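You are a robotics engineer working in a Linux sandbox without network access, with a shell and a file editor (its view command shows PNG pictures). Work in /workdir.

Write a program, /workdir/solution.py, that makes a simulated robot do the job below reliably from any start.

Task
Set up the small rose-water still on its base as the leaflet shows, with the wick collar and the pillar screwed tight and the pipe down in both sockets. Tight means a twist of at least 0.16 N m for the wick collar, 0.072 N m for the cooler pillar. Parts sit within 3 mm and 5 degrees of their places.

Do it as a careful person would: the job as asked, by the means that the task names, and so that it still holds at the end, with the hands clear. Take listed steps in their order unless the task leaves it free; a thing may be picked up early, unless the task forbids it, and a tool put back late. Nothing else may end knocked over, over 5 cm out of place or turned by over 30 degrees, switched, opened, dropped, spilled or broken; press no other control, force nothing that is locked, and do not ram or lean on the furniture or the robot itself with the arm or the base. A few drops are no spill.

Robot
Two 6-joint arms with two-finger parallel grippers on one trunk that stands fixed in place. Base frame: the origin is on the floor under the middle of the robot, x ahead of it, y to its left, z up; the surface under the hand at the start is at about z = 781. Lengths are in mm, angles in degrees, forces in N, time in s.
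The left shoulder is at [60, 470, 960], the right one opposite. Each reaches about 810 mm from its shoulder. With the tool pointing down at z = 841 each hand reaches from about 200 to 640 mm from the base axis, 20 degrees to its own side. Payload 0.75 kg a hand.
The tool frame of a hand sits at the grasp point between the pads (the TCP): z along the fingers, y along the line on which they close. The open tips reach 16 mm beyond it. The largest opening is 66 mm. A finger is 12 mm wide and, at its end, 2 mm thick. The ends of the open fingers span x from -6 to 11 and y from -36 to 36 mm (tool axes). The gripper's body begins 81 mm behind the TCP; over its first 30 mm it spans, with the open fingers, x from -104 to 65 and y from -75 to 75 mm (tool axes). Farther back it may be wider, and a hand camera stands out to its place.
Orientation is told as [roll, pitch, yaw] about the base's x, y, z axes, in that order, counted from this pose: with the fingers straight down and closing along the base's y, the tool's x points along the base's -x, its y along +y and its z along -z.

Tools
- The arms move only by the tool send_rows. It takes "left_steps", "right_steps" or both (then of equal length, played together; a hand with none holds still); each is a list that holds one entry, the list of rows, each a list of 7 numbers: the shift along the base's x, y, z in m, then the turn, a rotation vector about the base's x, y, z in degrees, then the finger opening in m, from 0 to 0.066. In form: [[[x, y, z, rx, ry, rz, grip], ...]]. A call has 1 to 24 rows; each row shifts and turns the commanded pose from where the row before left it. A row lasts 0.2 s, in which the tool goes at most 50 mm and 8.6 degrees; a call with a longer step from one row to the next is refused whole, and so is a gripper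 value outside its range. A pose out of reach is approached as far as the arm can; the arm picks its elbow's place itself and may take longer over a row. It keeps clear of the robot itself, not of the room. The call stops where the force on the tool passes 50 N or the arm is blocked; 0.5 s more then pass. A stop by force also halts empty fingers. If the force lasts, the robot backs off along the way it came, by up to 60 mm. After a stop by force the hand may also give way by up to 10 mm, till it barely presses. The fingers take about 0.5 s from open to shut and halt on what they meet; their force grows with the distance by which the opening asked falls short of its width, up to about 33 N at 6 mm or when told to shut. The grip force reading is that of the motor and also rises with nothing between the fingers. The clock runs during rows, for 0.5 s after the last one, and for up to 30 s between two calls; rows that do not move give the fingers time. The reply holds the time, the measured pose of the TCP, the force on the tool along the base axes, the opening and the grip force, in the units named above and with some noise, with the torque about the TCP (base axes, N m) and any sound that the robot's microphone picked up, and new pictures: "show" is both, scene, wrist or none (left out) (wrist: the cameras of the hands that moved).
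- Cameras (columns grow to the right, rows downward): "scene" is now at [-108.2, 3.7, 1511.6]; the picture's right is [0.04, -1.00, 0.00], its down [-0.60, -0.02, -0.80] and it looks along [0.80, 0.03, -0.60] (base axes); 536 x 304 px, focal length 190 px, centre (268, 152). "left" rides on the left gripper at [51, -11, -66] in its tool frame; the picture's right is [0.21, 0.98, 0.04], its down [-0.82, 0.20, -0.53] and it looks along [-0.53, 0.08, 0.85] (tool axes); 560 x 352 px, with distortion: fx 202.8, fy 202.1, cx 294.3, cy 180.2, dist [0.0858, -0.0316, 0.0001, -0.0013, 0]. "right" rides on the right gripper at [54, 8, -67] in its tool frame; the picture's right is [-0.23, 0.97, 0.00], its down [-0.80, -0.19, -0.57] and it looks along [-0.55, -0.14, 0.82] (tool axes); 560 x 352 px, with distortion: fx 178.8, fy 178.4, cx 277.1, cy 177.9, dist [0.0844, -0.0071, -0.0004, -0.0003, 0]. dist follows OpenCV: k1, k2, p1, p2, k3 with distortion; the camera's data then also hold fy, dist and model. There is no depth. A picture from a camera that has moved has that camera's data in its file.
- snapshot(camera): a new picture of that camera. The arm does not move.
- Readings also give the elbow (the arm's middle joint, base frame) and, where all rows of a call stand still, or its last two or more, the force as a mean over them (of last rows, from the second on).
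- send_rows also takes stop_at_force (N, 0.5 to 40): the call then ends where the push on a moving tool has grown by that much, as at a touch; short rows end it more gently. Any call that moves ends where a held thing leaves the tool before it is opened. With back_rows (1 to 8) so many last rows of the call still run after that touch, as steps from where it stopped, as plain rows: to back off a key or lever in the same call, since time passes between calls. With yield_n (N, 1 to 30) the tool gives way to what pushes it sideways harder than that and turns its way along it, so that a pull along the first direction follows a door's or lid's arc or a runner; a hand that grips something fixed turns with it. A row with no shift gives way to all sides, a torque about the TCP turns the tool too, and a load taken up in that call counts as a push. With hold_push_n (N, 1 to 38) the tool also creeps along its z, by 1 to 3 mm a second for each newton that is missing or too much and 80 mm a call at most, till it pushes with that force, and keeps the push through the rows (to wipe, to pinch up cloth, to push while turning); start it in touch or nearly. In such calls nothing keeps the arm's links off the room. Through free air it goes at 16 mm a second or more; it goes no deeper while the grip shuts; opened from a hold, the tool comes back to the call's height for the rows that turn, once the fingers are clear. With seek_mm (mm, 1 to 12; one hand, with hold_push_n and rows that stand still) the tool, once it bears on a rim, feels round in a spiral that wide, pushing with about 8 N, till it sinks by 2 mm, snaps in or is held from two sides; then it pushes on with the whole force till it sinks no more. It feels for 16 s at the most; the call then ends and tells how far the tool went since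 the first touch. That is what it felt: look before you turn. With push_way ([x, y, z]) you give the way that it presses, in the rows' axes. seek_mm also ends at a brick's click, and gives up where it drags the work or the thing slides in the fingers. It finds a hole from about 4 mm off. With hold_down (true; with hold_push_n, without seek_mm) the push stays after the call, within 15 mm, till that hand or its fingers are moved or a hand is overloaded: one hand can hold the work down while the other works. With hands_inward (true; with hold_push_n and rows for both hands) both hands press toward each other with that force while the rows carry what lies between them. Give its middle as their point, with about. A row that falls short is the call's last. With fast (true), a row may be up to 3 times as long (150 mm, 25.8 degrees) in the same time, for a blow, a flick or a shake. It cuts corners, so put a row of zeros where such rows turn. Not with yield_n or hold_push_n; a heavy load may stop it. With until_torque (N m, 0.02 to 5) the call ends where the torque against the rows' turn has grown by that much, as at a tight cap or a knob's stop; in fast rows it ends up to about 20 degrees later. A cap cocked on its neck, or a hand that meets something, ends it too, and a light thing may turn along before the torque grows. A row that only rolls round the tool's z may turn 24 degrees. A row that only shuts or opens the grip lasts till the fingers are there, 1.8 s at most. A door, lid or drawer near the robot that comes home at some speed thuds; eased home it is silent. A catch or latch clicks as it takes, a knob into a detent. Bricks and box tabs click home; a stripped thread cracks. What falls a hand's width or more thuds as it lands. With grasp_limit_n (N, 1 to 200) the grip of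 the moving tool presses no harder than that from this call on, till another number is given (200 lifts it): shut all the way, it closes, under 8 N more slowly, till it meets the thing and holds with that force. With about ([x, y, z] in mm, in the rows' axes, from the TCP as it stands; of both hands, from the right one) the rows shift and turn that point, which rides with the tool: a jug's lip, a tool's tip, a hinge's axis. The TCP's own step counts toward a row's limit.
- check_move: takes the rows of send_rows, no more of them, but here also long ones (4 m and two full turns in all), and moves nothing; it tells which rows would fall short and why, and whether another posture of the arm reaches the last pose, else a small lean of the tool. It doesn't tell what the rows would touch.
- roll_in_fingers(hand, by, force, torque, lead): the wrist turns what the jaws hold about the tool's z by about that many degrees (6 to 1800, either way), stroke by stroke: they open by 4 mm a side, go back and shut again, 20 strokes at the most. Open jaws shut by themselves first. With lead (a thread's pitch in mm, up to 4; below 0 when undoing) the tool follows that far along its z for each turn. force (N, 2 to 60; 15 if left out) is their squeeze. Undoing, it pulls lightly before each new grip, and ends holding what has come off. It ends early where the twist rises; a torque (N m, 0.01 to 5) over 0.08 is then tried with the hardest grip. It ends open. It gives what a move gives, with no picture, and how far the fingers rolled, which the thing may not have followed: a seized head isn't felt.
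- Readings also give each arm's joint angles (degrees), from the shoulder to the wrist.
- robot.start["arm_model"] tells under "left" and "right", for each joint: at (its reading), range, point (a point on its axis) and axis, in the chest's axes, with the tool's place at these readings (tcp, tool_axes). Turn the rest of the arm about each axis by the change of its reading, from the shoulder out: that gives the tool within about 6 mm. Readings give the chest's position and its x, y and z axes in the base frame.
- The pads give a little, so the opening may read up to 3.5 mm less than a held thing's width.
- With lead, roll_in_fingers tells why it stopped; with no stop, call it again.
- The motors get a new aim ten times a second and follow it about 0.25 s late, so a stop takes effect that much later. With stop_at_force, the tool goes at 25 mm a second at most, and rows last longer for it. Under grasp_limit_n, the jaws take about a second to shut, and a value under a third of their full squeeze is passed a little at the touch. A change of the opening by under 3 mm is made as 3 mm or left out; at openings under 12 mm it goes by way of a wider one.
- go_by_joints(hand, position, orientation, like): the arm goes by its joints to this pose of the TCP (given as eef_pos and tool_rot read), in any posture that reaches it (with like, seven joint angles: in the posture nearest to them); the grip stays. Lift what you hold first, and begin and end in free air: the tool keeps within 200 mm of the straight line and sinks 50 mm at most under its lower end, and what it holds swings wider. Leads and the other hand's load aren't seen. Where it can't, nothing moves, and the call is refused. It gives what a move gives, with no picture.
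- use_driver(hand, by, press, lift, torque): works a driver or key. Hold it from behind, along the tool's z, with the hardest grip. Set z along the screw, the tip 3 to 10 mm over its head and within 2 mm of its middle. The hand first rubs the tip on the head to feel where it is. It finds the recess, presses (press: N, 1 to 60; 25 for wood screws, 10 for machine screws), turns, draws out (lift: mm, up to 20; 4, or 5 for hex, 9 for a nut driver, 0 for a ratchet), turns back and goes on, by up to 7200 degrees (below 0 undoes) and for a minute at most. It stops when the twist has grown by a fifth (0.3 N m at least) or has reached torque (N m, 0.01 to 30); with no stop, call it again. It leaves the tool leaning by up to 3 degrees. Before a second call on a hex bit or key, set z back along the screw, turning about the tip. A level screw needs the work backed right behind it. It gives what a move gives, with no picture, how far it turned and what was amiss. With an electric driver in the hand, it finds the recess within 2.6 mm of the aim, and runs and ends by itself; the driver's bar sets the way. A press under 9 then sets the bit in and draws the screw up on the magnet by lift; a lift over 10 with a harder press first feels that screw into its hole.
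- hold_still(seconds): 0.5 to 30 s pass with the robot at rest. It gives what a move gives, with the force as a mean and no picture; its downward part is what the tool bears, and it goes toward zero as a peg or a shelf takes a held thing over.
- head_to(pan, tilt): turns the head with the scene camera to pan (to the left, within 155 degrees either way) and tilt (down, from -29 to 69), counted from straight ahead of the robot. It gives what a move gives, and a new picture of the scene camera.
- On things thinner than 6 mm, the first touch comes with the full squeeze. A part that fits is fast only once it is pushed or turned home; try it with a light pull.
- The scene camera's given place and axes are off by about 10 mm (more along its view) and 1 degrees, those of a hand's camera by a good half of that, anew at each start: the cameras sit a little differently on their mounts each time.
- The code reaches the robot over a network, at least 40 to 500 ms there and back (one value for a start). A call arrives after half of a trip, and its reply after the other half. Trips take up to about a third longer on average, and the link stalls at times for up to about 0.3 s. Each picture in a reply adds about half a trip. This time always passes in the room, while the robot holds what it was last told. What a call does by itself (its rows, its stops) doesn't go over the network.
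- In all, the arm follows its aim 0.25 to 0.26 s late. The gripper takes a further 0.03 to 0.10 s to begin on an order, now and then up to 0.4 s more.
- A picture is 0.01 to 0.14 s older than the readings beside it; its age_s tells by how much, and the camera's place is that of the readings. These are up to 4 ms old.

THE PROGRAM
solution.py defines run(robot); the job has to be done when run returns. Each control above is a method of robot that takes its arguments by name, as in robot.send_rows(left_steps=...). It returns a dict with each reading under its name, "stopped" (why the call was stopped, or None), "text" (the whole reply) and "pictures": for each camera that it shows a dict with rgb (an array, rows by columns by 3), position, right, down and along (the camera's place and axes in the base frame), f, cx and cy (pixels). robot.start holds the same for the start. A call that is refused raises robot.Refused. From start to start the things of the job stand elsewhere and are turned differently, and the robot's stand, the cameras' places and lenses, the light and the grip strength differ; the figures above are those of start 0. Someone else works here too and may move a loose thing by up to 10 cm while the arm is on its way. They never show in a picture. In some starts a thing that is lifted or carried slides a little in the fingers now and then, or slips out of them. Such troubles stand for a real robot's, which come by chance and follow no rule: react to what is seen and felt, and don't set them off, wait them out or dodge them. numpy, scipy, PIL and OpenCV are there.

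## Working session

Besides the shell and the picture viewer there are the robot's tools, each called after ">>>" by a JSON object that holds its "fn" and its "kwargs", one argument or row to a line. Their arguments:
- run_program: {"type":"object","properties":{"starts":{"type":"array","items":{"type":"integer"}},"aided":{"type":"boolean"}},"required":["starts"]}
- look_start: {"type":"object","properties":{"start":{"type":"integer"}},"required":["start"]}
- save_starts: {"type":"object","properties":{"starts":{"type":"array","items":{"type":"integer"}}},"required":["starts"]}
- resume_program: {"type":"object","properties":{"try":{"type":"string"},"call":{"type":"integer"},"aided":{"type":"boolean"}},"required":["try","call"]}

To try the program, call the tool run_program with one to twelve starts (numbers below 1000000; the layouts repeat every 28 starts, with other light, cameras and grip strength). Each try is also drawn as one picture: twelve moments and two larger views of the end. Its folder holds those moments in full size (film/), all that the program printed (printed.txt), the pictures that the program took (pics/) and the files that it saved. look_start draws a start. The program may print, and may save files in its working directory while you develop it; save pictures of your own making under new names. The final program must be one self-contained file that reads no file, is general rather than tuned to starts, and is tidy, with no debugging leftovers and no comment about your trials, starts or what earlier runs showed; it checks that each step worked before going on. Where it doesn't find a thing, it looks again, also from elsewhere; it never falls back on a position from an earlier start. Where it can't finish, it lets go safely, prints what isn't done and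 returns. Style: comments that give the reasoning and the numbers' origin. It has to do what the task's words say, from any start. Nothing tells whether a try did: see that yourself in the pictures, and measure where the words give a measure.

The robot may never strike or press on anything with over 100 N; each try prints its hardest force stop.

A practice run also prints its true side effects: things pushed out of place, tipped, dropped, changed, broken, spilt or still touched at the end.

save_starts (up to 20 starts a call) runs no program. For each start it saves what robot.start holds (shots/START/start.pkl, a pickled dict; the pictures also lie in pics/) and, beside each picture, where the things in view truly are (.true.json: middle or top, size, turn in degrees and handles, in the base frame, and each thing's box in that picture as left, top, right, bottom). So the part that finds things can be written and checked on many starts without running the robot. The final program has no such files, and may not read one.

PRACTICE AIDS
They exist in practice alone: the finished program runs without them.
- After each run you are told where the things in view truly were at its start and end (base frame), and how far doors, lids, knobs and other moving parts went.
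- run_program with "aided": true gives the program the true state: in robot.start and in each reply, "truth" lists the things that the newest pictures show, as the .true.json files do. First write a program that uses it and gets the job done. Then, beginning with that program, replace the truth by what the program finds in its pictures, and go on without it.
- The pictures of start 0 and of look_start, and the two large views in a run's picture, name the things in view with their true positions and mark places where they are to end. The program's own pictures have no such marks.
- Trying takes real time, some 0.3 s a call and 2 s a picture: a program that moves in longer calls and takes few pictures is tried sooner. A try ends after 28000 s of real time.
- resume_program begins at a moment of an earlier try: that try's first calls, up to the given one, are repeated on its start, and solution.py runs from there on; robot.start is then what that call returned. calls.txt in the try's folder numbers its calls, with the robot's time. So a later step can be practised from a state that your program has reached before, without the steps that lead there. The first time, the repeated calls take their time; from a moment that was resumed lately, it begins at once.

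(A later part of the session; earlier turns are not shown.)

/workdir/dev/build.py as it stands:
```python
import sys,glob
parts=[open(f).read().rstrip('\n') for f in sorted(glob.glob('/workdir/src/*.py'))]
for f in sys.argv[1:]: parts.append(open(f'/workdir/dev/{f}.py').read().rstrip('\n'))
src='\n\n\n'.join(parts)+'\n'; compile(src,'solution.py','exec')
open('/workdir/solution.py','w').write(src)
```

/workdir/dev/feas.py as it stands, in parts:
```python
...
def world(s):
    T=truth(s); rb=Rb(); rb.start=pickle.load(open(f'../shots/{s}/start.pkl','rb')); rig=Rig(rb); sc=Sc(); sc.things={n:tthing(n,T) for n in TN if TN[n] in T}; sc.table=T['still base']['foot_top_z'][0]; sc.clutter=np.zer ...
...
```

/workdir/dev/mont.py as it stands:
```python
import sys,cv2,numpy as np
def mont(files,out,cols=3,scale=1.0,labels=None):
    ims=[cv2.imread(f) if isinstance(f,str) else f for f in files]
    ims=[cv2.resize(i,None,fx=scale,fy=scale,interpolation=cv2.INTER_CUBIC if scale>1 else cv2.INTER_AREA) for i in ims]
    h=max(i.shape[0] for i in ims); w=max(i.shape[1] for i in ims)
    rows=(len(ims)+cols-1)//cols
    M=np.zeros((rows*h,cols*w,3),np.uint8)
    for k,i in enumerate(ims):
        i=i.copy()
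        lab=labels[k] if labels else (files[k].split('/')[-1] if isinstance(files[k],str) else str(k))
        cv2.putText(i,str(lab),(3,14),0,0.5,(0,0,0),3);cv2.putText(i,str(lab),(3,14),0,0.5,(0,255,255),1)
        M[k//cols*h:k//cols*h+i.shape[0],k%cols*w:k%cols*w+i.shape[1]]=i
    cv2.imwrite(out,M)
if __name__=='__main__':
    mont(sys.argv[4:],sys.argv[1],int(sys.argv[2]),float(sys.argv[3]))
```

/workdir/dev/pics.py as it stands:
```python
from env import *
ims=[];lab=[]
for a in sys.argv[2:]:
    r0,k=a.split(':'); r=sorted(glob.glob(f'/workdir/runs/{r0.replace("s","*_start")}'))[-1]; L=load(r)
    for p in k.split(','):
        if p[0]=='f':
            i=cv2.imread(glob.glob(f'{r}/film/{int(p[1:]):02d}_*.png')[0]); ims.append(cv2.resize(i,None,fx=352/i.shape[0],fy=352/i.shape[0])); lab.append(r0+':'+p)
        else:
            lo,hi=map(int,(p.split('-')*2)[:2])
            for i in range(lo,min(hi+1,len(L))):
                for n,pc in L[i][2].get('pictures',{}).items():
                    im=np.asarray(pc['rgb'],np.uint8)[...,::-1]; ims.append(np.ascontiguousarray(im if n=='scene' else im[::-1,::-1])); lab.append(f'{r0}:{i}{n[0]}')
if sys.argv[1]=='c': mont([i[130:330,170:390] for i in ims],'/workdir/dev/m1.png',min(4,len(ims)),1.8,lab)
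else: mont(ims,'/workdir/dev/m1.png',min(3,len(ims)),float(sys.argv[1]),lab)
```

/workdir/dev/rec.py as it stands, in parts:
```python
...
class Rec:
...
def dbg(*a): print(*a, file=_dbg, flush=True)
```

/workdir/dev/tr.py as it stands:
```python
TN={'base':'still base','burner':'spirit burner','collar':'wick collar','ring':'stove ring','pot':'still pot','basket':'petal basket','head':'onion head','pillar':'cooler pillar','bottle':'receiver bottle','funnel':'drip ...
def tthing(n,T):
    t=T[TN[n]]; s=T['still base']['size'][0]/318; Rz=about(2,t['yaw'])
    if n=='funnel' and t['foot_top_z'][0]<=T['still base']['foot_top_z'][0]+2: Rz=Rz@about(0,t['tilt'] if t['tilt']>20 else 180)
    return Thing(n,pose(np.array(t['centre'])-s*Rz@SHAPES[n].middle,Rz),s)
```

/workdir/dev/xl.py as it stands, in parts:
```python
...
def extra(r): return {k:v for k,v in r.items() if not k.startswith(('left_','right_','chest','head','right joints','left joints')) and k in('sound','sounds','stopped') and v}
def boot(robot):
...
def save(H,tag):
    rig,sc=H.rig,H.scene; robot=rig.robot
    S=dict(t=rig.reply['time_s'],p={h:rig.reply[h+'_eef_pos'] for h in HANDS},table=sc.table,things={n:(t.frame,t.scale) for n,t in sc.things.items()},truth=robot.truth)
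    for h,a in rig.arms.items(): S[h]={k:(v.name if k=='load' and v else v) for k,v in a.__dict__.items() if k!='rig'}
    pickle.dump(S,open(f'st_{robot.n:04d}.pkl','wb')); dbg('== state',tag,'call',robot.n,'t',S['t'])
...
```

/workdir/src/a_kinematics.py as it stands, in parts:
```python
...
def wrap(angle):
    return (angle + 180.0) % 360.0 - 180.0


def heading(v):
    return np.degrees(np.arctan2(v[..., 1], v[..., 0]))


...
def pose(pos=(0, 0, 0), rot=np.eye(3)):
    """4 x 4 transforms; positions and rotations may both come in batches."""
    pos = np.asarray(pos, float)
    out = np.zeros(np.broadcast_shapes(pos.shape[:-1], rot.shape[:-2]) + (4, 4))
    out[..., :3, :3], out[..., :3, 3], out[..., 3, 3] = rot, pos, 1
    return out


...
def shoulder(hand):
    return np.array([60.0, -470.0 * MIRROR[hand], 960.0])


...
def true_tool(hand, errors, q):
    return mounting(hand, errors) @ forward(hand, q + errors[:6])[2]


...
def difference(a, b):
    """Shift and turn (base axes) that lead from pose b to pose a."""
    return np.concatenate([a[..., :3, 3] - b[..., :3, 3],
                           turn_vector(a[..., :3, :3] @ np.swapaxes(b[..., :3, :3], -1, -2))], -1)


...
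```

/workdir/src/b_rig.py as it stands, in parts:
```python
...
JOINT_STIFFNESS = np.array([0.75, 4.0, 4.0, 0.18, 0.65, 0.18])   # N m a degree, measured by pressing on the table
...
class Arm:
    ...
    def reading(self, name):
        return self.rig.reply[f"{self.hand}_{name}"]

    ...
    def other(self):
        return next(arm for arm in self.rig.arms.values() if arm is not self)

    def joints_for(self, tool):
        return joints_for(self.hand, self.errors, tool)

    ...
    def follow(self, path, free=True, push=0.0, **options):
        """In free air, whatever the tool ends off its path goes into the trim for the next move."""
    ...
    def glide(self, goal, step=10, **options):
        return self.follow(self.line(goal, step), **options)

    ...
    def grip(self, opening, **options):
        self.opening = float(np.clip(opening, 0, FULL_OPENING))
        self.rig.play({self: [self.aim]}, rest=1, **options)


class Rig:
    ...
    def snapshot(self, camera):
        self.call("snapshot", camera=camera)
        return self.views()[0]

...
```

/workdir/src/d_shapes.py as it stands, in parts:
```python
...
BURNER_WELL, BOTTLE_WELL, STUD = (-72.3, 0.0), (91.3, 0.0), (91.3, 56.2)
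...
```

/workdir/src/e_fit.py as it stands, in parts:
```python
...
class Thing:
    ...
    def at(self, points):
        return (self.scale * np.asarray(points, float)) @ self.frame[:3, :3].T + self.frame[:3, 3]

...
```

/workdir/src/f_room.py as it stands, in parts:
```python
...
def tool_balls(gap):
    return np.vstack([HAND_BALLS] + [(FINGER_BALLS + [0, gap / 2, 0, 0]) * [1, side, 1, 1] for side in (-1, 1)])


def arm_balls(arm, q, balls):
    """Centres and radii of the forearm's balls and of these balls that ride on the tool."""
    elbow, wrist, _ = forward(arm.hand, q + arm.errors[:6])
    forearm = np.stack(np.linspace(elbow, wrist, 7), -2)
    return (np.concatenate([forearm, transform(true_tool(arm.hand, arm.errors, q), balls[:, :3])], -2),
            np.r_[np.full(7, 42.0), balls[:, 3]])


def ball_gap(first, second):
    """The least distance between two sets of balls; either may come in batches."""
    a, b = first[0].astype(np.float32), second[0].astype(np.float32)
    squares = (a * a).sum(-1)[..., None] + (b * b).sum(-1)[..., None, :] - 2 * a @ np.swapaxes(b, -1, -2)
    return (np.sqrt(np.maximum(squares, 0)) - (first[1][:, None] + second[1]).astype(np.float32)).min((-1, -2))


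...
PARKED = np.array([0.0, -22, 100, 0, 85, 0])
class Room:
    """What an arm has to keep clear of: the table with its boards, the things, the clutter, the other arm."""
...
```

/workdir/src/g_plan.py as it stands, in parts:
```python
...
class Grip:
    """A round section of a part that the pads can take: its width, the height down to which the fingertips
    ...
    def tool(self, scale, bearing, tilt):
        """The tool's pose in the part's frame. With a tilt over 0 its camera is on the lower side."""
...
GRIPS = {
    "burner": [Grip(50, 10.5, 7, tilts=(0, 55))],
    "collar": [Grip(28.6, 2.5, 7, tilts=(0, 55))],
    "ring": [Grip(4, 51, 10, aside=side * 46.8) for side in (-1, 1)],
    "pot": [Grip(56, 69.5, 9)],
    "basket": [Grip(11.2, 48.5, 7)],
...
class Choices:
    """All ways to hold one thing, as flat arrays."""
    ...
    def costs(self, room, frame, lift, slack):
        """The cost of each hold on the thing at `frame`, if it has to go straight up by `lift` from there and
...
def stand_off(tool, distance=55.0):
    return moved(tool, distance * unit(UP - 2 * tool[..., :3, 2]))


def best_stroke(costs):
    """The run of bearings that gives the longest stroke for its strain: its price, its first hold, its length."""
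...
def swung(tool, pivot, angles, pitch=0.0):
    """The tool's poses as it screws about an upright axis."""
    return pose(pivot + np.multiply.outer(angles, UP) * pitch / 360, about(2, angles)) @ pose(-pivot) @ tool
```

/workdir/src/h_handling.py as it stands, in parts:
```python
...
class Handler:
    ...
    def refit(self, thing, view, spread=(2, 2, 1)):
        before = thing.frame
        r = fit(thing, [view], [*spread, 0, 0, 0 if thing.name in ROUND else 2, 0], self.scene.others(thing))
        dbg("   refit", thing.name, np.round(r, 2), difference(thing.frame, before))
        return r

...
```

>>> {"fn": "resume_program", "kwargs": {
  "try": "013_start7",
  "call": 66,
  "aided": true
}}

```text
start 7: the program ran to its end; ended at 354 s after 73 calls; force stops 0; side effects: rs burner is still touched; picture: runs/017_start7/film.png
truly, at the start (base frame, mm): still base middle [515.0, -14.0, 795.0], turned -83.0 degrees; spirit burner middle [385.0, 233.0, 818.0], turned -12.0 degrees; stove ring middle [434.0, 374.0, 835.0], turned 147.0 degrees; still pot middle [553.0, 399.0, 843.0], turned 126.0 degrees; petal basket middle [464.0, 267.0, 830.0], turned -61.0 degrees; onion head middle [598.0, 248.0, 841.0], turned -161.0 degrees; receiver bottle middle [392.0, -406.0, 838.0], turned 159.0 degrees; drip funnel middle [378.0, -283.0, 804.0], turned 130.0 degrees; cooler drum middle [485.0, -289.0, 832.0], turned -93.0 degrees; swan neck pipe middle [592.0, -349.0, 824.0], turned -91.0 degrees; wick collar middle [357.0, -338.0, 813.0], turned 42.0 degrees; cooler pillar middle [518.0, -422.0, 864.0], turned -9.0 degrees; still cooler board middle [480.0, -348.0, 802.0], turned -91.0 degrees
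truly, at the end (base frame, mm): still base middle [508.0, -12.0, 795.0], turned -82.0 degrees; spirit burner middle [498.0, 61.0, 808.0], turned -152.0 degrees; still pot middle [553.0, 399.0, 843.0], turned 126.0 degrees; petal basket middle [464.0, 267.0, 830.0], turned -61.0 degrees; onion head middle [598.0, 248.0, 841.0], turned -161.0 degrees; receiver bottle middle [392.0, -406.0, 838.0], turned 159.0 degrees; drip funnel middle [378.0, -283.0, 804.0], turned 130.0 degrees; cooler drum middle [485.0, -289.0, 832.0], turned -93.0 degrees; swan neck pipe middle [592.0, -349.0, 824.0], turned -91.0 degrees; wick collar middle [498.0, 61.0, 831.0], turned -4.0 degrees; cooler pillar middle [518.0, -422.0, 864.0], turned -9.0 degrees; still pot board middle [494.0, 334.0, 789.0], turned -88.0 degrees; still cooler board middle [480.0, -348.0, 802.0], turned -91.0 degrees; sugar loaf middle [908.0, 42.0, 892.0], turned 100.0 degrees; leaflet middle [816.0, -257.0, 911.0], turned -97.0 degrees; kitchen scale middle [881.0, 278.0, 787.0], turned -51.0 degrees
```

```bash
cd /workdir; cut -c1-260 runs/017_start7/dbg.txt
```

```text
resumed /workdir/runs/013_start7/st_0066.pkl
left 7.108679641226986 30.0 130
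   refit collar [  0.61 284.68] [-1.53 -0.16 -0.   -0.   -0.   -0.  ]
   back [-0.4  0.7 -3.3  0.2  0.5  0.1]
turn yaw -23.0 -53.0 z 836.0 [506.0, 60.0, 808.0] tilt 0 F [-15.6, 7.3, 5.3] T [-0.16, -0.19, 0.11] off [ 1.   1.7 -4.   1.7 -1.5 -0.4] 29.5 {}
   back [ 0.7 -0.2  0.6 -0.2 -0.  -0.1]
turn yaw -147.0 -75.0 z 836.0 [505.0, 60.0, 808.0] tilt 0 F [-16.5, 8.9, 5.6] T [-0.14, -0.33, 0.18] off [ 1.7  5.1 -6.5  2.  -1.3 -0.8] 28.4 {}
   back [ 0.3 -0.4 -1.4  0.2  0.2 -0.2]
turn yaw 80.0 -72.0 z 835.0 [504.0, 60.0, 808.0] tilt 0 F [-14.6, 5.4, 6.4] T [-0.15, -0.19, 0.12] off [-1.   2.4 -3.1  1.7 -1.3 -0.5] 29.2 {}
   back [-0.1 -0.3  0.2 -0.1  0.1 -0.1]
turn yaw -38.0 -156.0 z 835.0 [503.0, 60.0, 808.0] tilt 0 F [-15.5, 6.7, 5.7] T [-0.17, 0.0, 0.19] off [-0.5  2.9 -5.2  1.7 -1.2 -0.3] 28.4 {}
   back [ 0.2  0.1  0.3 -0.1  0.  -0.1]
turn yaw 179.0 -163.0 z 834.0 [503.0, 60.0, 808.0] tilt 0 F [-14.7, 5.5, 7.0] T [-0.17, -0.11, 0.22] off [-1.6  1.8 -3.8  1.6 -1.2 -0.6] 28.4 {}
   back [ 0.3 -0.6  0.9  0.   0.  -0.1]
turn yaw 48.0 -162.0 z 833.0 [503.0, 60.0, 808.0] tilt 0 F [-16.0, 5.4, 8.7] T [-0.24, -0.1, 0.14] off [-2.3 -0.2 -0.8  1.3 -1.2 -0.6] 29.5 {}
   back [ 0.2 -0.5  0.6 -0.  -0.1 -0.2]
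turn yaw -74.0 122.0 z 833.0 [503.0, 60.0, 808.0] tilt 0 F [-15.5, 6.7, 7.6] T [-0.04, -0.01, 0.2] off [-1.5  1.4 -3.1  1.6 -1.  -0.3] 28.4 {}
   back [-0.7 -0.7  0.2 -0.1 -0.1 -0.2]
turn yaw 143.0 85.0 z 833.0 [504.0, 60.0, 808.0] tilt 0 F [-15.2, 5.1, 8.1] T [-0.05, -0.03, 0.18] off [-1.2  1.1 -2.   1.5 -1.2 -0.3] 28.4 {}
   back [ 0.3  0.2  0.7  0.1  0.1 -0.2]
turn yaw 9.0 -1.0 z 832.0 [503.0, 60.0, 808.0] tilt 0 F [-16.0, 5.7, 7.8] T [-0.17, -0.06, 0.15] off [-1.7  1.1 -1.7  1.4 -1.  -0.5] 29.5 {}
   back [-0.  -0.2  1.  -0.  -0.  -0.2]
turn yaw -118.0 -52.0 z 832.0 [504.0, 60.0, 808.0] tilt 0 F [-15.5, 4.9, 8.9] T [-0.07, -0.2, 0.14] off [-2.  -0.1 -0.6  1.2 -1.4 -0.8] 29.2 {}
   back [ 1.1  0.1  0.7 -0.1 -0.2 -0.3]
turn yaw 113.0 -143.0 z 832.0 [503.0, 60.0, 808.0] tilt 0 F [-15.6, 6.1, 9.3] T [-0.27, -0.06, 0.23] off [-2.5 -1.4 -0.4  1.3 -1.  -0.5] 29.2 {}
   back [ 1.3  0.1 -0.1 -0.1 -0.2 -0.4]
turn yaw -3.0 117.0 z 832.0 [502.0, 60.0, 808.0] tilt 0 F [-16.1, 6.2, 10.3] T [-0.19, -0.02, 0.19] off [-3.6 -1.9  0.3  1.1 -1.  -0.6] 28.4 {}
   back [-0.6 -0.4  0.5 -0.1  0.  -0. ]
turn yaw -112.0 13.0 z 832.0 [502.0, 60.0, 808.0] tilt 0 F [-16.3, 6.1, 11.5] T [-0.02, -0.04, 0.19] off [-3.1 -0.5  1.1  1.  -1.  -0.5] 28.4 {}
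   back [ 0.9 -0.1  1.3 -0.  -0.5 -0.2]
turn yaw 143.0 -68.0 z 831.0 [502.0, 61.0, 808.0] tilt 0 F [-17.5, 7.8, 13.1] T [-0.24, -0.04, 0.27] off [-3.9 -1.3  1.7  0.6 -0.7 -0.7] 28.4 {}
   back [ 3.   3.9  2.2  0.8 -0.2 -0.1]
turn yaw 35.0 -135.0 z 831.0 [501.0, 58.0, 808.0] tilt 0 F [-20.5, 10.2, 16.8] T [-0.2, -0.15, 0.28] off [-4.8 -5.   2.4  0.4 -0.6 -0.8] 28.4 {}
   back [ 0.4 -5.1  2.5 -0.1 -0.9 -1.3]
turn yaw -40.0 172.0 z 831.0 [499.0, 61.0, 808.0] tilt 0 F [-21.1, 7.9, 17.4] T [-0.05, -0.34, 0.27] off [-6.7 -1.3  3.2  0.8  0.  -0.8] 28.4 {}
== state seated call 73 t 353.6
```

```bash
cd /workdir
cat dev/feas.py dev/tab.py; cd dev; python3 pics.py 1 013s7:f3,f5,f11 017s7:f4,f8,f11
```

```text
from env import *
from tab import truth
class Sc: pass
class Rb: pass
SEAT={'burner':('base',[*BURNER_WELL,10],25),'collar':('burner',[0,0,26.5],22),'ring':('base',[*BURNER_WELL,20],55),'pot':('ring',[0,0,60.7],20),'basket':('pot',[0,0,38],58),'head':('pot',[0,0,75],35),'pillar':('base',[*STUD,20],25),'bottle':('base',[*BOTTLE_WELL,10],25),'funnel':('bottle',[0,0,58.9],28),'drum':('base',[*BOTTLE_WELL,123.7],42),'pipe':('base',[8.5,0,193.5],30)}
def world(s):
    T=truth(s); rb=Rb(); rb.start=pickle.load(open(f'../shots/{s}/start.pkl','rb')); rig=Rig(rb); sc=Sc(); sc.things={n:tthing(n,T) for n in TN if TN[n] in T}; sc.table=T['still base']['foot_top_z'][0]; sc.clutter=np.zeros((0,3)); return rig,sc
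if __name__=='__main__':
  for s in range(28):
    rig,sc=world(s); out=[]; t0=time.time()
    for n,(p,at,lift) in SEAT.items():
        seat=pose(sc.things[p].at(at),sc.things['base'].frame[:3,:3])
        if n not in sc.things: sc.things[n]=Thing(n,seat,sc.things['base'].scale); out.append('?'); continue
        t=sc.things[n]; C=Choices(t); P={};Q={}
        for h,a in rig.arms.items():
            room=Room(sc,a,[t],PARKED); P[h]=C.costs(room,t.frame,30,16); Q[h]=C.costs(room,seat,lift,12)
            if n in ROUND: Q[h]=np.repeat(Q[h].reshape(-1,36).min(1),36)
        h=min(HANDS,key=lambda h:(P[h]+Q[h]).min()); i=(P[h]+Q[h]).argmin(); d=(P[h]+Q[h])[i]; two=min(p.min() for p in P.values())+min(q.min() for q in Q.values())
        out.append(f'{h[0]}{C.tilt[i]:.0f}:{d:.0f}'+(f'/{two:.0f}' if d>two+8 else '')); t.frame=seat
    print(f'{s:2d}',' '.join(f'{o:10s}' for o in out),round(time.time()-t0))
import json,glob,numpy as np,pickle
def truth(s):
    T={}
    for c in ['scene','left','right']:
        for t in json.load(open(f'/workdir/shots/{s}/pics/000_{c}.true.json'))['things']:
            T[t['name']]=t
    return T
if __name__=='__main__':
    names=list(truth(0))
    for n in names:
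        print(n)
        for s in range(28):
            T=truth(s)
            if n not in T: print('  ',s,'--'); continue
            t=T[n]
            b=T.get('still pot board') if n in('spirit burner','stove ring','still pot','petal basket','onion head') else T.get('still cooler board')
            rel=''
            if b and 'board' not in n and n not in('leaflet','still base'):
                a=np.radians(b['yaw']); d=np.array(t['centre'])-b['centre']
                rel=(round(d[0]*np.cos(a)+d[1]*np.sin(a)),round(-d[0]*np.sin(a)+d[1]*np.cos(a)),(t['yaw']-b['yaw']+180)%360-180, t['foot_top_z'][0]-b['foot_top_z'][0])
            print('  ',s,t['centre'],t['size'],t['yaw'],t['tilt'],t['foot_top_z'],rel,{k:v for k,v in t.items() if k not in('name','centre','size','yaw','tilt','foot_top_z','box')})
```

View /workdir/dev/m1.png

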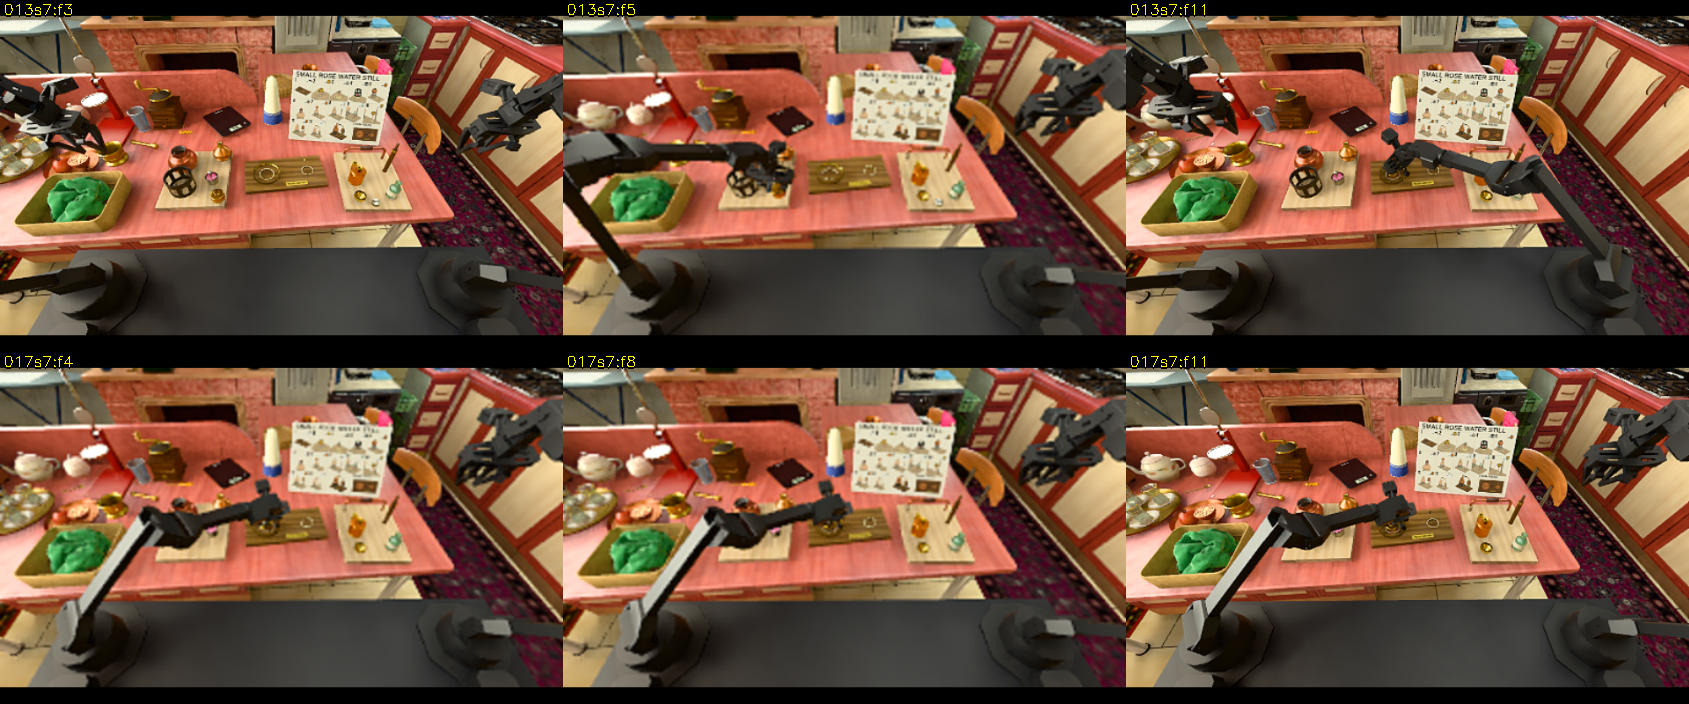

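```bash
cd /workdir; cat > dev/x8.py <<'E'
def rep(H,a,tag,n='collar',p='burner'):
    T=H.rig.robot.truth; c=T[TN[n]]; b=T[TN[p]]
    dbg(tag,'yaw',c['yaw'],b['yaw'],'rel',wrap(c['yaw']-b['yaw']),'z',c['centre'][2],b['centre'],c['tilt'],'F',a.reading('contact_force'),'T',a.reading('ft_torque'),'off',difference(a.tool,true_tool(a.hand,a.errors,a.wanted)).round(1),a.gap,extra(H.rig.reply))
def run(robot):
    robot=Rec(robot); H=boot(robot); sc=H.scene; a=H.rig.arms['left']; t=sc.things['collar']
    a.glide(stand_off(a.tool)); t.frame=pose(sc.things['burner'].at([0,0,26.8])+[-8,1,0])
    g=GRIPS['collar'][0].tool(t.scale,heading(t.middle-shoulder('left'))+30,25.); g[2,3]+=1.5
    for push in (10,10,15,15,20,20,25,25,30,30):
        a.glide(stand_off(t.frame@g,30)); H.refit(t,H.rig.snapshot(a.hand),(2,2,0)); tool=t.frame@g
        a.glide(stand_off(tool,12),5); a.glide(stand_off(tool,4),4); a.glide(tool,3); a.grip(0,grasp_limit_n=200)
        a.follow([a.wanted]*3,free=False,push=np.linspace(push/3,push,3),show='wrist'); rep(H,a,f'push {push}')
        for k in range(2):
            a.follow(a.joints_for(swung(tool,t.frame[:3,3],-30*k-np.arange(3,31,3.),2)),free=False,push=push,show='wrist'); rep(H,a,'  turn')
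        a.follow([a.wanted]*2,free=False); a.grip(42); a.glide(stand_off(a.tool,25),free=False)
    save(H,'x8')
E
python3 dev/build.py rec xl x8
```

```text
(no output)
```

>>> {"fn": "resume_program", "kwargs": {
  "try": "017_start7",
  "call": 139,
  "aided": true
}}

```text
start 7: the program ran to its end; ended at 581 s after 121 calls; force stops 0; side effects: the hand isn't clear of rs wick; picture: runs/018_start7/film.png
truly, at the start (base frame, mm): still base middle [515.0, -14.0, 795.0], turned -83.0 degrees; spirit burner middle [385.0, 233.0, 818.0], turned -12.0 degrees; stove ring middle [434.0, 374.0, 835.0], turned 147.0 degrees; still pot middle [553.0, 399.0, 843.0], turned 126.0 degrees; petal basket middle [464.0, 267.0, 830.0], turned -61.0 degrees; onion head middle [598.0, 248.0, 841.0], turned -161.0 degrees; receiver bottle middle [392.0, -406.0, 838.0], turned 159.0 degrees; drip funnel middle [378.0, -283.0, 804.0], turned 130.0 degrees; cooler drum middle [485.0, -289.0, 832.0], turned -93.0 degrees; swan neck pipe middle [592.0, -349.0, 824.0], turned -91.0 degrees; wick collar middle [357.0, -338.0, 813.0], turned 42.0 degrees; cooler pillar middle [518.0, -422.0, 864.0], turned -9.0 degrees; still cooler board middle [480.0, -348.0, 802.0], turned -91.0 degrees
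truly, at the end (base frame, mm): still base middle [493.0, -15.0, 795.0], turned -82.0 degrees; spirit burner middle [484.0, 57.0, 808.0], turned 123.0 degrees; stove ring middle [434.0, 374.0, 835.0], turned 147.0 degrees; still pot middle [553.0, 399.0, 843.0], turned 126.0 degrees; petal basket middle [464.0, 267.0, 830.0], turned -61.0 degrees; onion head middle [598.0, 248.0, 841.0], turned -161.0 degrees; receiver bottle middle [392.0, -406.0, 838.0], turned 159.0 degrees; drip funnel middle [378.0, -283.0, 804.0], turned 130.0 degrees; cooler drum middle [485.0, -289.0, 832.0], turned -93.0 degrees; swan neck pipe middle [592.0, -349.0, 824.0], turned -91.0 degrees; wick collar middle [484.0, 57.0, 830.0], turned 147.0 degrees; cooler pillar middle [518.0, -422.0, 864.0], turned -9.0 degrees; still pot board middle [494.0, 334.0, 789.0], turned -88.0 degrees; still cooler board middle [480.0, -348.0, 802.0], turned -91.0 degrees; sugar loaf middle [908.0, 42.0, 892.0], turned 100.0 degrees
```

```bash
cd /workdir; tail -n 2 runs/017_start7/calls.txt | cut -c1-200; cut -c1-260 runs/018_start7/dbg.txt
```

```text
138 352.4 s send_rows
139 353.6 s send_rows
resumed /workdir/runs/017_start7/st_0073.pkl
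   refit collar [  0.61 322.67] [-1.4   0.32 -0.   -0.    0.   -0.  ]
push 10 yaw -3.0 -151.0 rel 148.0 z 831.0 [498.0, 60.0, 808.0] 0 F [-0.4, 2.1, 13.9] T [0.03, -0.18, 0.03] off [-0.2  0.1 -0.7 -1.2  0.9  0.8] 28.8 {}
  turn yaw -34.0 -150.0 rel 116.0 z 832.0 [496.0, 62.0, 809.0] 2 F [14.6, -14.7, 3.9] T [0.09, 0.07, 0.05] off [-3.2  2.8 -0.6  0.1  0.3  0.5] 28.8 {}
  turn yaw -66.0 -151.0 rel 85.0 z 831.0 [496.0, 62.0, 808.0] 0 F [-11.3, 5.7, 10.2] T [-0.2, -0.27, 0.11] off [-1.1  2.5 -2.1  1.4 -0.5 -0.9] 28.8 {}
   refit collar [  0.57 322.96] [-1.27  0.23 -0.    0.    0.    0.  ]
push 10 yaw -66.0 -150.0 rel 84.0 z 831.0 [497.0, 61.0, 808.0] 0 F [2.6, 0.8, 14.6] T [0.07, -0.2, -0.05] off [ 0.9 -0.8 -0.2 -1.3  0.7  0.7] 29.2 {}
  turn yaw -96.0 -149.0 rel 53.0 z 831.0 [494.0, 62.0, 809.0] 1 F [15.6, -15.1, 4.7] T [0.06, 0.13, 0.05] off [-2.3  2.1 -0.9  0.   0.5  0.6] 29.2 {}
  turn yaw -126.0 -163.0 rel 37.0 z 830.0 [496.0, 63.0, 808.0] 0 F [-11.6, 7.8, 12.2] T [-0.11, -0.23, 0.17] off [-0.4  2.4 -2.1  0.9 -0.7 -0.7] 29.2 {}
   refit collar [  0.61 324.19] [-1.15  0.48 -0.   -0.    0.    0.  ]
push 15 yaw -122.0 -160.0 rel 38.0 z 830.0 [495.0, 61.0, 808.0] 0 F [7.9, -3.2, 19.3] T [0.14, -0.22, -0.11] off [-0.4 -0.3 -1.  -1.4  1.4  1.1] 28.4 {}
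  turn yaw -150.0 -175.0 rel 25.0 z 831.0 [491.0, 64.0, 809.0] 1 F [10.7, -10.6, 7.0] T [0.0, 0.11, 0.07] off [-4.   2.5 -1.   0.2  1.   1.1] 28.4 {}
  turn yaw 179.0 154.0 rel 25.0 z 830.0 [492.0, 64.0, 808.0] 0 F [-8.4, 4.3, 16.3] T [-0.13, -0.06, 0.2] off [-2.6  2.9 -2.3  1.7 -0.7 -0.7] 28.4 {}
   refit collar [  0.56 329.13] [-2.62  1.13 -0.    0.    0.    0.  ]
push 15 yaw 180.0 154.0 rel 26.0 z 830.0 [492.0, 62.0, 808.0] 0 F [5.4, -1.8, 19.6] T [-0.24, -0.31, -0.09] off [-1.  -0.3 -0.7 -1.9  1.6  1.5] 29.2 {}
  turn yaw 148.0 124.0 rel 24.0 z 830.0 [489.0, 65.0, 808.0] 0 F [5.8, -6.0, 5.3] T [-0.23, -0.36, 0.16] off [-4.2  3.2 -1.2  0.2  1.   0.6] 29.2 {}
  turn yaw 115.0 91.0 rel 24.0 z 830.0 [490.0, 66.0, 808.0] 0 F [-9.6, 5.2, 17.0] T [-0.27, -0.23, 0.19] off [-2.6  3.9 -3.   1.8 -0.4 -1.1] 28.8 {}
   refit collar [  0.59 326.51] [-2.99  1.68 -0.   -0.    0.    0.  ]
push 20 yaw 116.0 93.0 rel 23.0 z 830.0 [489.0, 65.0, 808.0] 0 F [0.9, 6.1, 18.3] T [-0.26, -0.45, -0.12] off [-1.3  0.4 -2.2 -2.1  2.6  2.5] 29.5 {}
  turn yaw 100.0 76.0 rel 24.0 z 831.0 [487.0, 66.0, 808.0] 1 F [13.3, -13.1, 12.1] T [0.25, 0.17, 0.15] off [-6.2  5.5 -3.3  0.7  1.6  0.8] 28.1 {}
  turn yaw 69.0 45.0 rel 24.0 z 831.0 [488.0, 65.0, 808.0] 1 F [-11.0, 6.1, 22.4] T [-0.39, 0.2, 0.17] off [-2.5  6.2 -3.2  2.4 -0.5 -0.4] 28.1 {}
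   refit collar [  0.53 322.84] [-1.03 -1.11 -0.   -0.    0.    0.  ]
push 20 yaw 64.0 40.0 rel 24.0 z 830.0 [488.0, 63.0, 808.0] 1 F [12.3, -7.8, 23.7] T [0.47, -0.24, 0.03] off [-1.4  1.1 -3.3 -1.9  2.5  1.9] 28.4 {}
  turn yaw 33.0 10.0 rel 23.0 z 831.0 [484.0, 66.0, 809.0] 3 F [16.1, -16.7, 11.5] T [0.06, 0.18, 0.18] off [-5.8  4.1 -2.3  0.2  1.7  1.3] 28.4 {}
  turn yaw 1.0 -23.0 rel 24.0 z 831.0 [484.0, 66.0, 808.0] 1 F [-9.8, 3.3, 21.2] T [-0.41, 0.17, 0.19] off [-4.3  4.2 -3.4  2.5 -0.4 -0.7] 28.4 {}
   refit collar [  0.57 327.92] [-2.73  0.61 -0.   -0.    0.    0.  ]
push 25 yaw 0.0 -24.0 rel 24.0 z 830.0 [485.0, 64.0, 808.0] 0 F [10.4, -2.7, 28.8] T [0.14, -0.54, -0.08] off [-1.   1.1 -2.1 -2.6  2.9  2.5] 29.2 {}
  turn yaw -9.0 -33.0 rel 24.0 z 831.0 [481.0, 67.0, 809.0] 2 F [11.3, -11.5, 15.6] T [0.21, 0.1, 0.24] off [-8.5  7.5 -3.1  1.2  2.4  1.1] 28.1 {}
  turn yaw -41.0 -65.0 rel 24.0 z 831.0 [481.0, 67.0, 808.0] 1 F [-12.3, 5.2, 26.7] T [-0.48, 0.31, 0.26] off [-5.5  8.5 -3.4  3.3 -0.3 -0.8] 28.4 {}
   refit collar [  0.6  320.45] [-0.19 -1.98 -0.   -0.    0.   -0.  ]
push 25 yaw -45.0 -69.0 rel 24.0 z 830.0 [485.0, 62.0, 808.0] 0 F [5.3, 3.0, 28.8] T [0.1, -0.55, -0.14] off [-2.   3.2 -4.4 -2.2  3.2  2.6] 28.4 {}
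  turn yaw -74.0 -98.0 rel 24.0 z 832.0 [481.0, 64.0, 809.0] 3 F [17.4, -18.6, 14.5] T [0.12, 0.04, 0.31] off [-6.6  5.5 -2.5  0.5  2.1  1.5] 28.4 {}
  turn yaw -107.0 -130.0 rel 23.0 z 831.0 [482.0, 64.0, 809.0] 2 F [-8.1, 1.0, 25.6] T [-0.48, 0.12, 0.27] off [-5.2  5.3 -3.   2.9 -1.1 -1.3] 28.4 {}
   refit collar [  0.55 326.09] [-1.91  0.15 -0.    0.    0.   -0.  ]
push 30 yaw -111.0 -135.0 rel 24.0 z 830.0 [483.0, 63.0, 808.0] 0 F [15.5, -7.0, 35.6] T [0.61, -0.24, 0.1] off [-2.3  2.3 -3.6 -2.8  3.7  3.4] 29.2 {}
  turn yaw -124.0 -148.0 rel 24.0 z 831.0 [480.0, 64.0, 809.0] 1 F [15.3, -15.8, 22.3] T [0.22, 0.02, 0.26] off [-8.8  7.7 -3.3  1.1  2.5  1.4] 28.4 {}
  turn yaw -156.0 180.0 rel 24.0 z 831.0 [479.0, 64.0, 809.0] 1 F [-13.3, 5.3, 31.4] T [-0.46, 0.35, 0.24] off [-6.1  9.4 -3.1  3.8 -0.7 -1.3] 28.4 {}
   refit collar [  0.59 322.09] [-0.62 -2.3  -0.   -0.    0.    0.  ]
push 30 yaw -154.0 -178.0 rel 24.0 z 830.0 [483.0, 60.0, 808.0] 0 F [12.7, -5.5, 35.1] T [0.41, -0.45, -0.11] off [-1.3  2.2 -3.2 -2.7  3.5  2.9] 28.4 {}
  turn yaw 179.0 155.0 rel 24.0 z 832.0 [478.0, 63.0, 810.0] 3 F [19.4, -19.8, 22.0] T [0.15, 0.16, 0.18] off [-7.7  6.4 -2.5  0.7  2.3  1.3] 28.4 {}
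  turn yaw 146.0 122.0 rel 24.0 z 831.0 [478.0, 63.0, 809.0] 3 F [-7.5, 0.5, 28.8] T [-0.39, -0.02, 0.3] off [-6.3  6.7 -2.8  3.3 -1.2 -1.4] 28.4 {}
== state x8 call 121 t 580.3
```

```bash
cd /workdir
cd dev; sed -i "s/\[\*BURNER_WELL,10\]/[*BURNER_WELL,12]/; s/\[\*BOTTLE_WELL,10\]/[*BOTTLE_WELL,12]/" feas.py; cat > feas2.py <<'E'
from feas import *
import env
env.BOARD=3.
GRIPS['burner'][:]=[Grip(50,10.5,5,tilts=(30,70))]; GRIPS['collar'][:]=[Grip(28.6,3.5,6,tilts=(0,70))]
for s in range(28):
    rig,sc=world(s); B=sc.things['base']; b=sc.things['burner']=Thing('burner',pose(B.at([*BURNER_WELL,12])),B.scale); c=sc.things['collar']=Thing('collar',pose(b.at([0,0,26.3])),B.scale)
    CB,CC=Choices(b),Choices(c); out=[]
    for h,a in rig.arms.items():
        hb=CB.costs(Room(sc,a.other,[b,c],PARKED),b.frame,0,10); hc=CC.costs(Room(sc,a,[c],PARKED),c.frame,0,10); ok=np.isfinite(hc); best=(np.inf,)
        if ok.any():
          balls=arm_balls(a,a.joints_for(c.frame@CC.tools[ok]),tool_balls(38))
          for j in np.nonzero(hb<40)[0]:
            g=ball_gap(balls,arm_balls(a.other,a.other.joints_for(b.frame@CB.tools[j]),tool_balls(50))); k=hc.copy(); k[ok]+=np.where(g>4,0,np.inf)
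            p,i,span=best_stroke(k)
            if p+hb[j]<best[0]: best=(round(p+hb[j]),'hold',int(CB.tilt[j]),'screw',int(CC.tilt[i]),'span',int(span))
        out.append((h,best))
    print(s,out)
E
python3 feas2.py
```

```text
0 [('left', (59, 'hold', 50, 'screw', 50, 'span', 20)), ('right', (49, 'hold', 55, 'screw', 45, 'span', 30))]
1 [('left', (57, 'hold', 50, 'screw', 50, 'span', 20)), ('right', (49, 'hold', 55, 'screw', 45, 'span', 30))]
2 [('left', (inf,)), ('right', (inf,))]
3 [('left', (inf,)), ('right', (inf,))]
4 [('left', (57, 'hold', 50, 'screw', 50, 'span', 20)), ('right', (43, 'hold', 55, 'screw', 45, 'span', 40))]
5 [('left', (inf,)), ('right', (inf,))]
6 [('left', (inf,)), ('right', (inf,))]
7 [('left', (53, 'hold', 45, 'screw', 55, 'span', 20)), ('right', (55, 'hold', 45, 'screw', 55, 'span', 20))]
8 [('left', (56, 'hold', 50, 'screw', 50, 'span', 20)), ('right', (45, 'hold', 55, 'screw', 50, 'span', 40))]
9 [('left', (inf,)), ('right', (inf,))]
10 [('left', (inf,)), ('right', (inf,))]
11 [('left', (56, 'hold', 45, 'screw', 55, 'span', 20)), ('right', (47, 'hold', 55, 'screw', -35, 'span', 40))]
12 [('left', (inf,)), ('right', (inf,))]
13 [('left', (inf,)), ('right', (inf,))]
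14 [('left', (inf,)), ('right', (inf,))]
15 [('left', (55, 'hold', 45, 'screw', 55, 'span', 20)), ('right', (55, 'hold', 45, 'screw', 55, 'span', 20))]
16 [('left', (inf,)), ('right', (inf,))]
17 [('left', (54, 'hold', 45, 'screw', 55, 'span', 20)), ('right', (43, 'hold', 55, 'screw', 45, 'span', 40))]
18 [('left', (44, 'hold', 55, 'screw', 45, 'span', 40)), ('right', (54, 'hold', 45, 'screw', 55, 'span', 20))]
19 [('left', (55, 'hold', 45, 'screw', 55, 'span', 20)), ('right', (54, 'hold', 45, 'screw', 55, 'span', 20))]
20 [('left', (inf,)), ('right', (inf,))]
21 [('left', (58, 'hold', 50, 'screw', 50, 'span', 20)), ('right', (56, 'hold', 45, 'screw', 55, 'span', 20))]
22 [('left', (inf,)), ('right', (inf,))]
23 [('left', (inf,)), ('right', (inf,))]
24 [('left', (59, 'hold', 50, 'screw', 50, 'span', 20)), ('right', (55, 'hold', 45, 'screw', 55, 'span', 20))]
25 [('left', (inf,)), ('right', (61, 'hold', 50, 'screw', 50, 'span', 20))]
26 [('left', (inf,)), ('right', (inf,))]
27 [('left', (59, 'hold', 50, 'screw', 50, 'span', 20)), ('right', (58, 'hold', 50, 'screw', 50, 'span', 20))]
```

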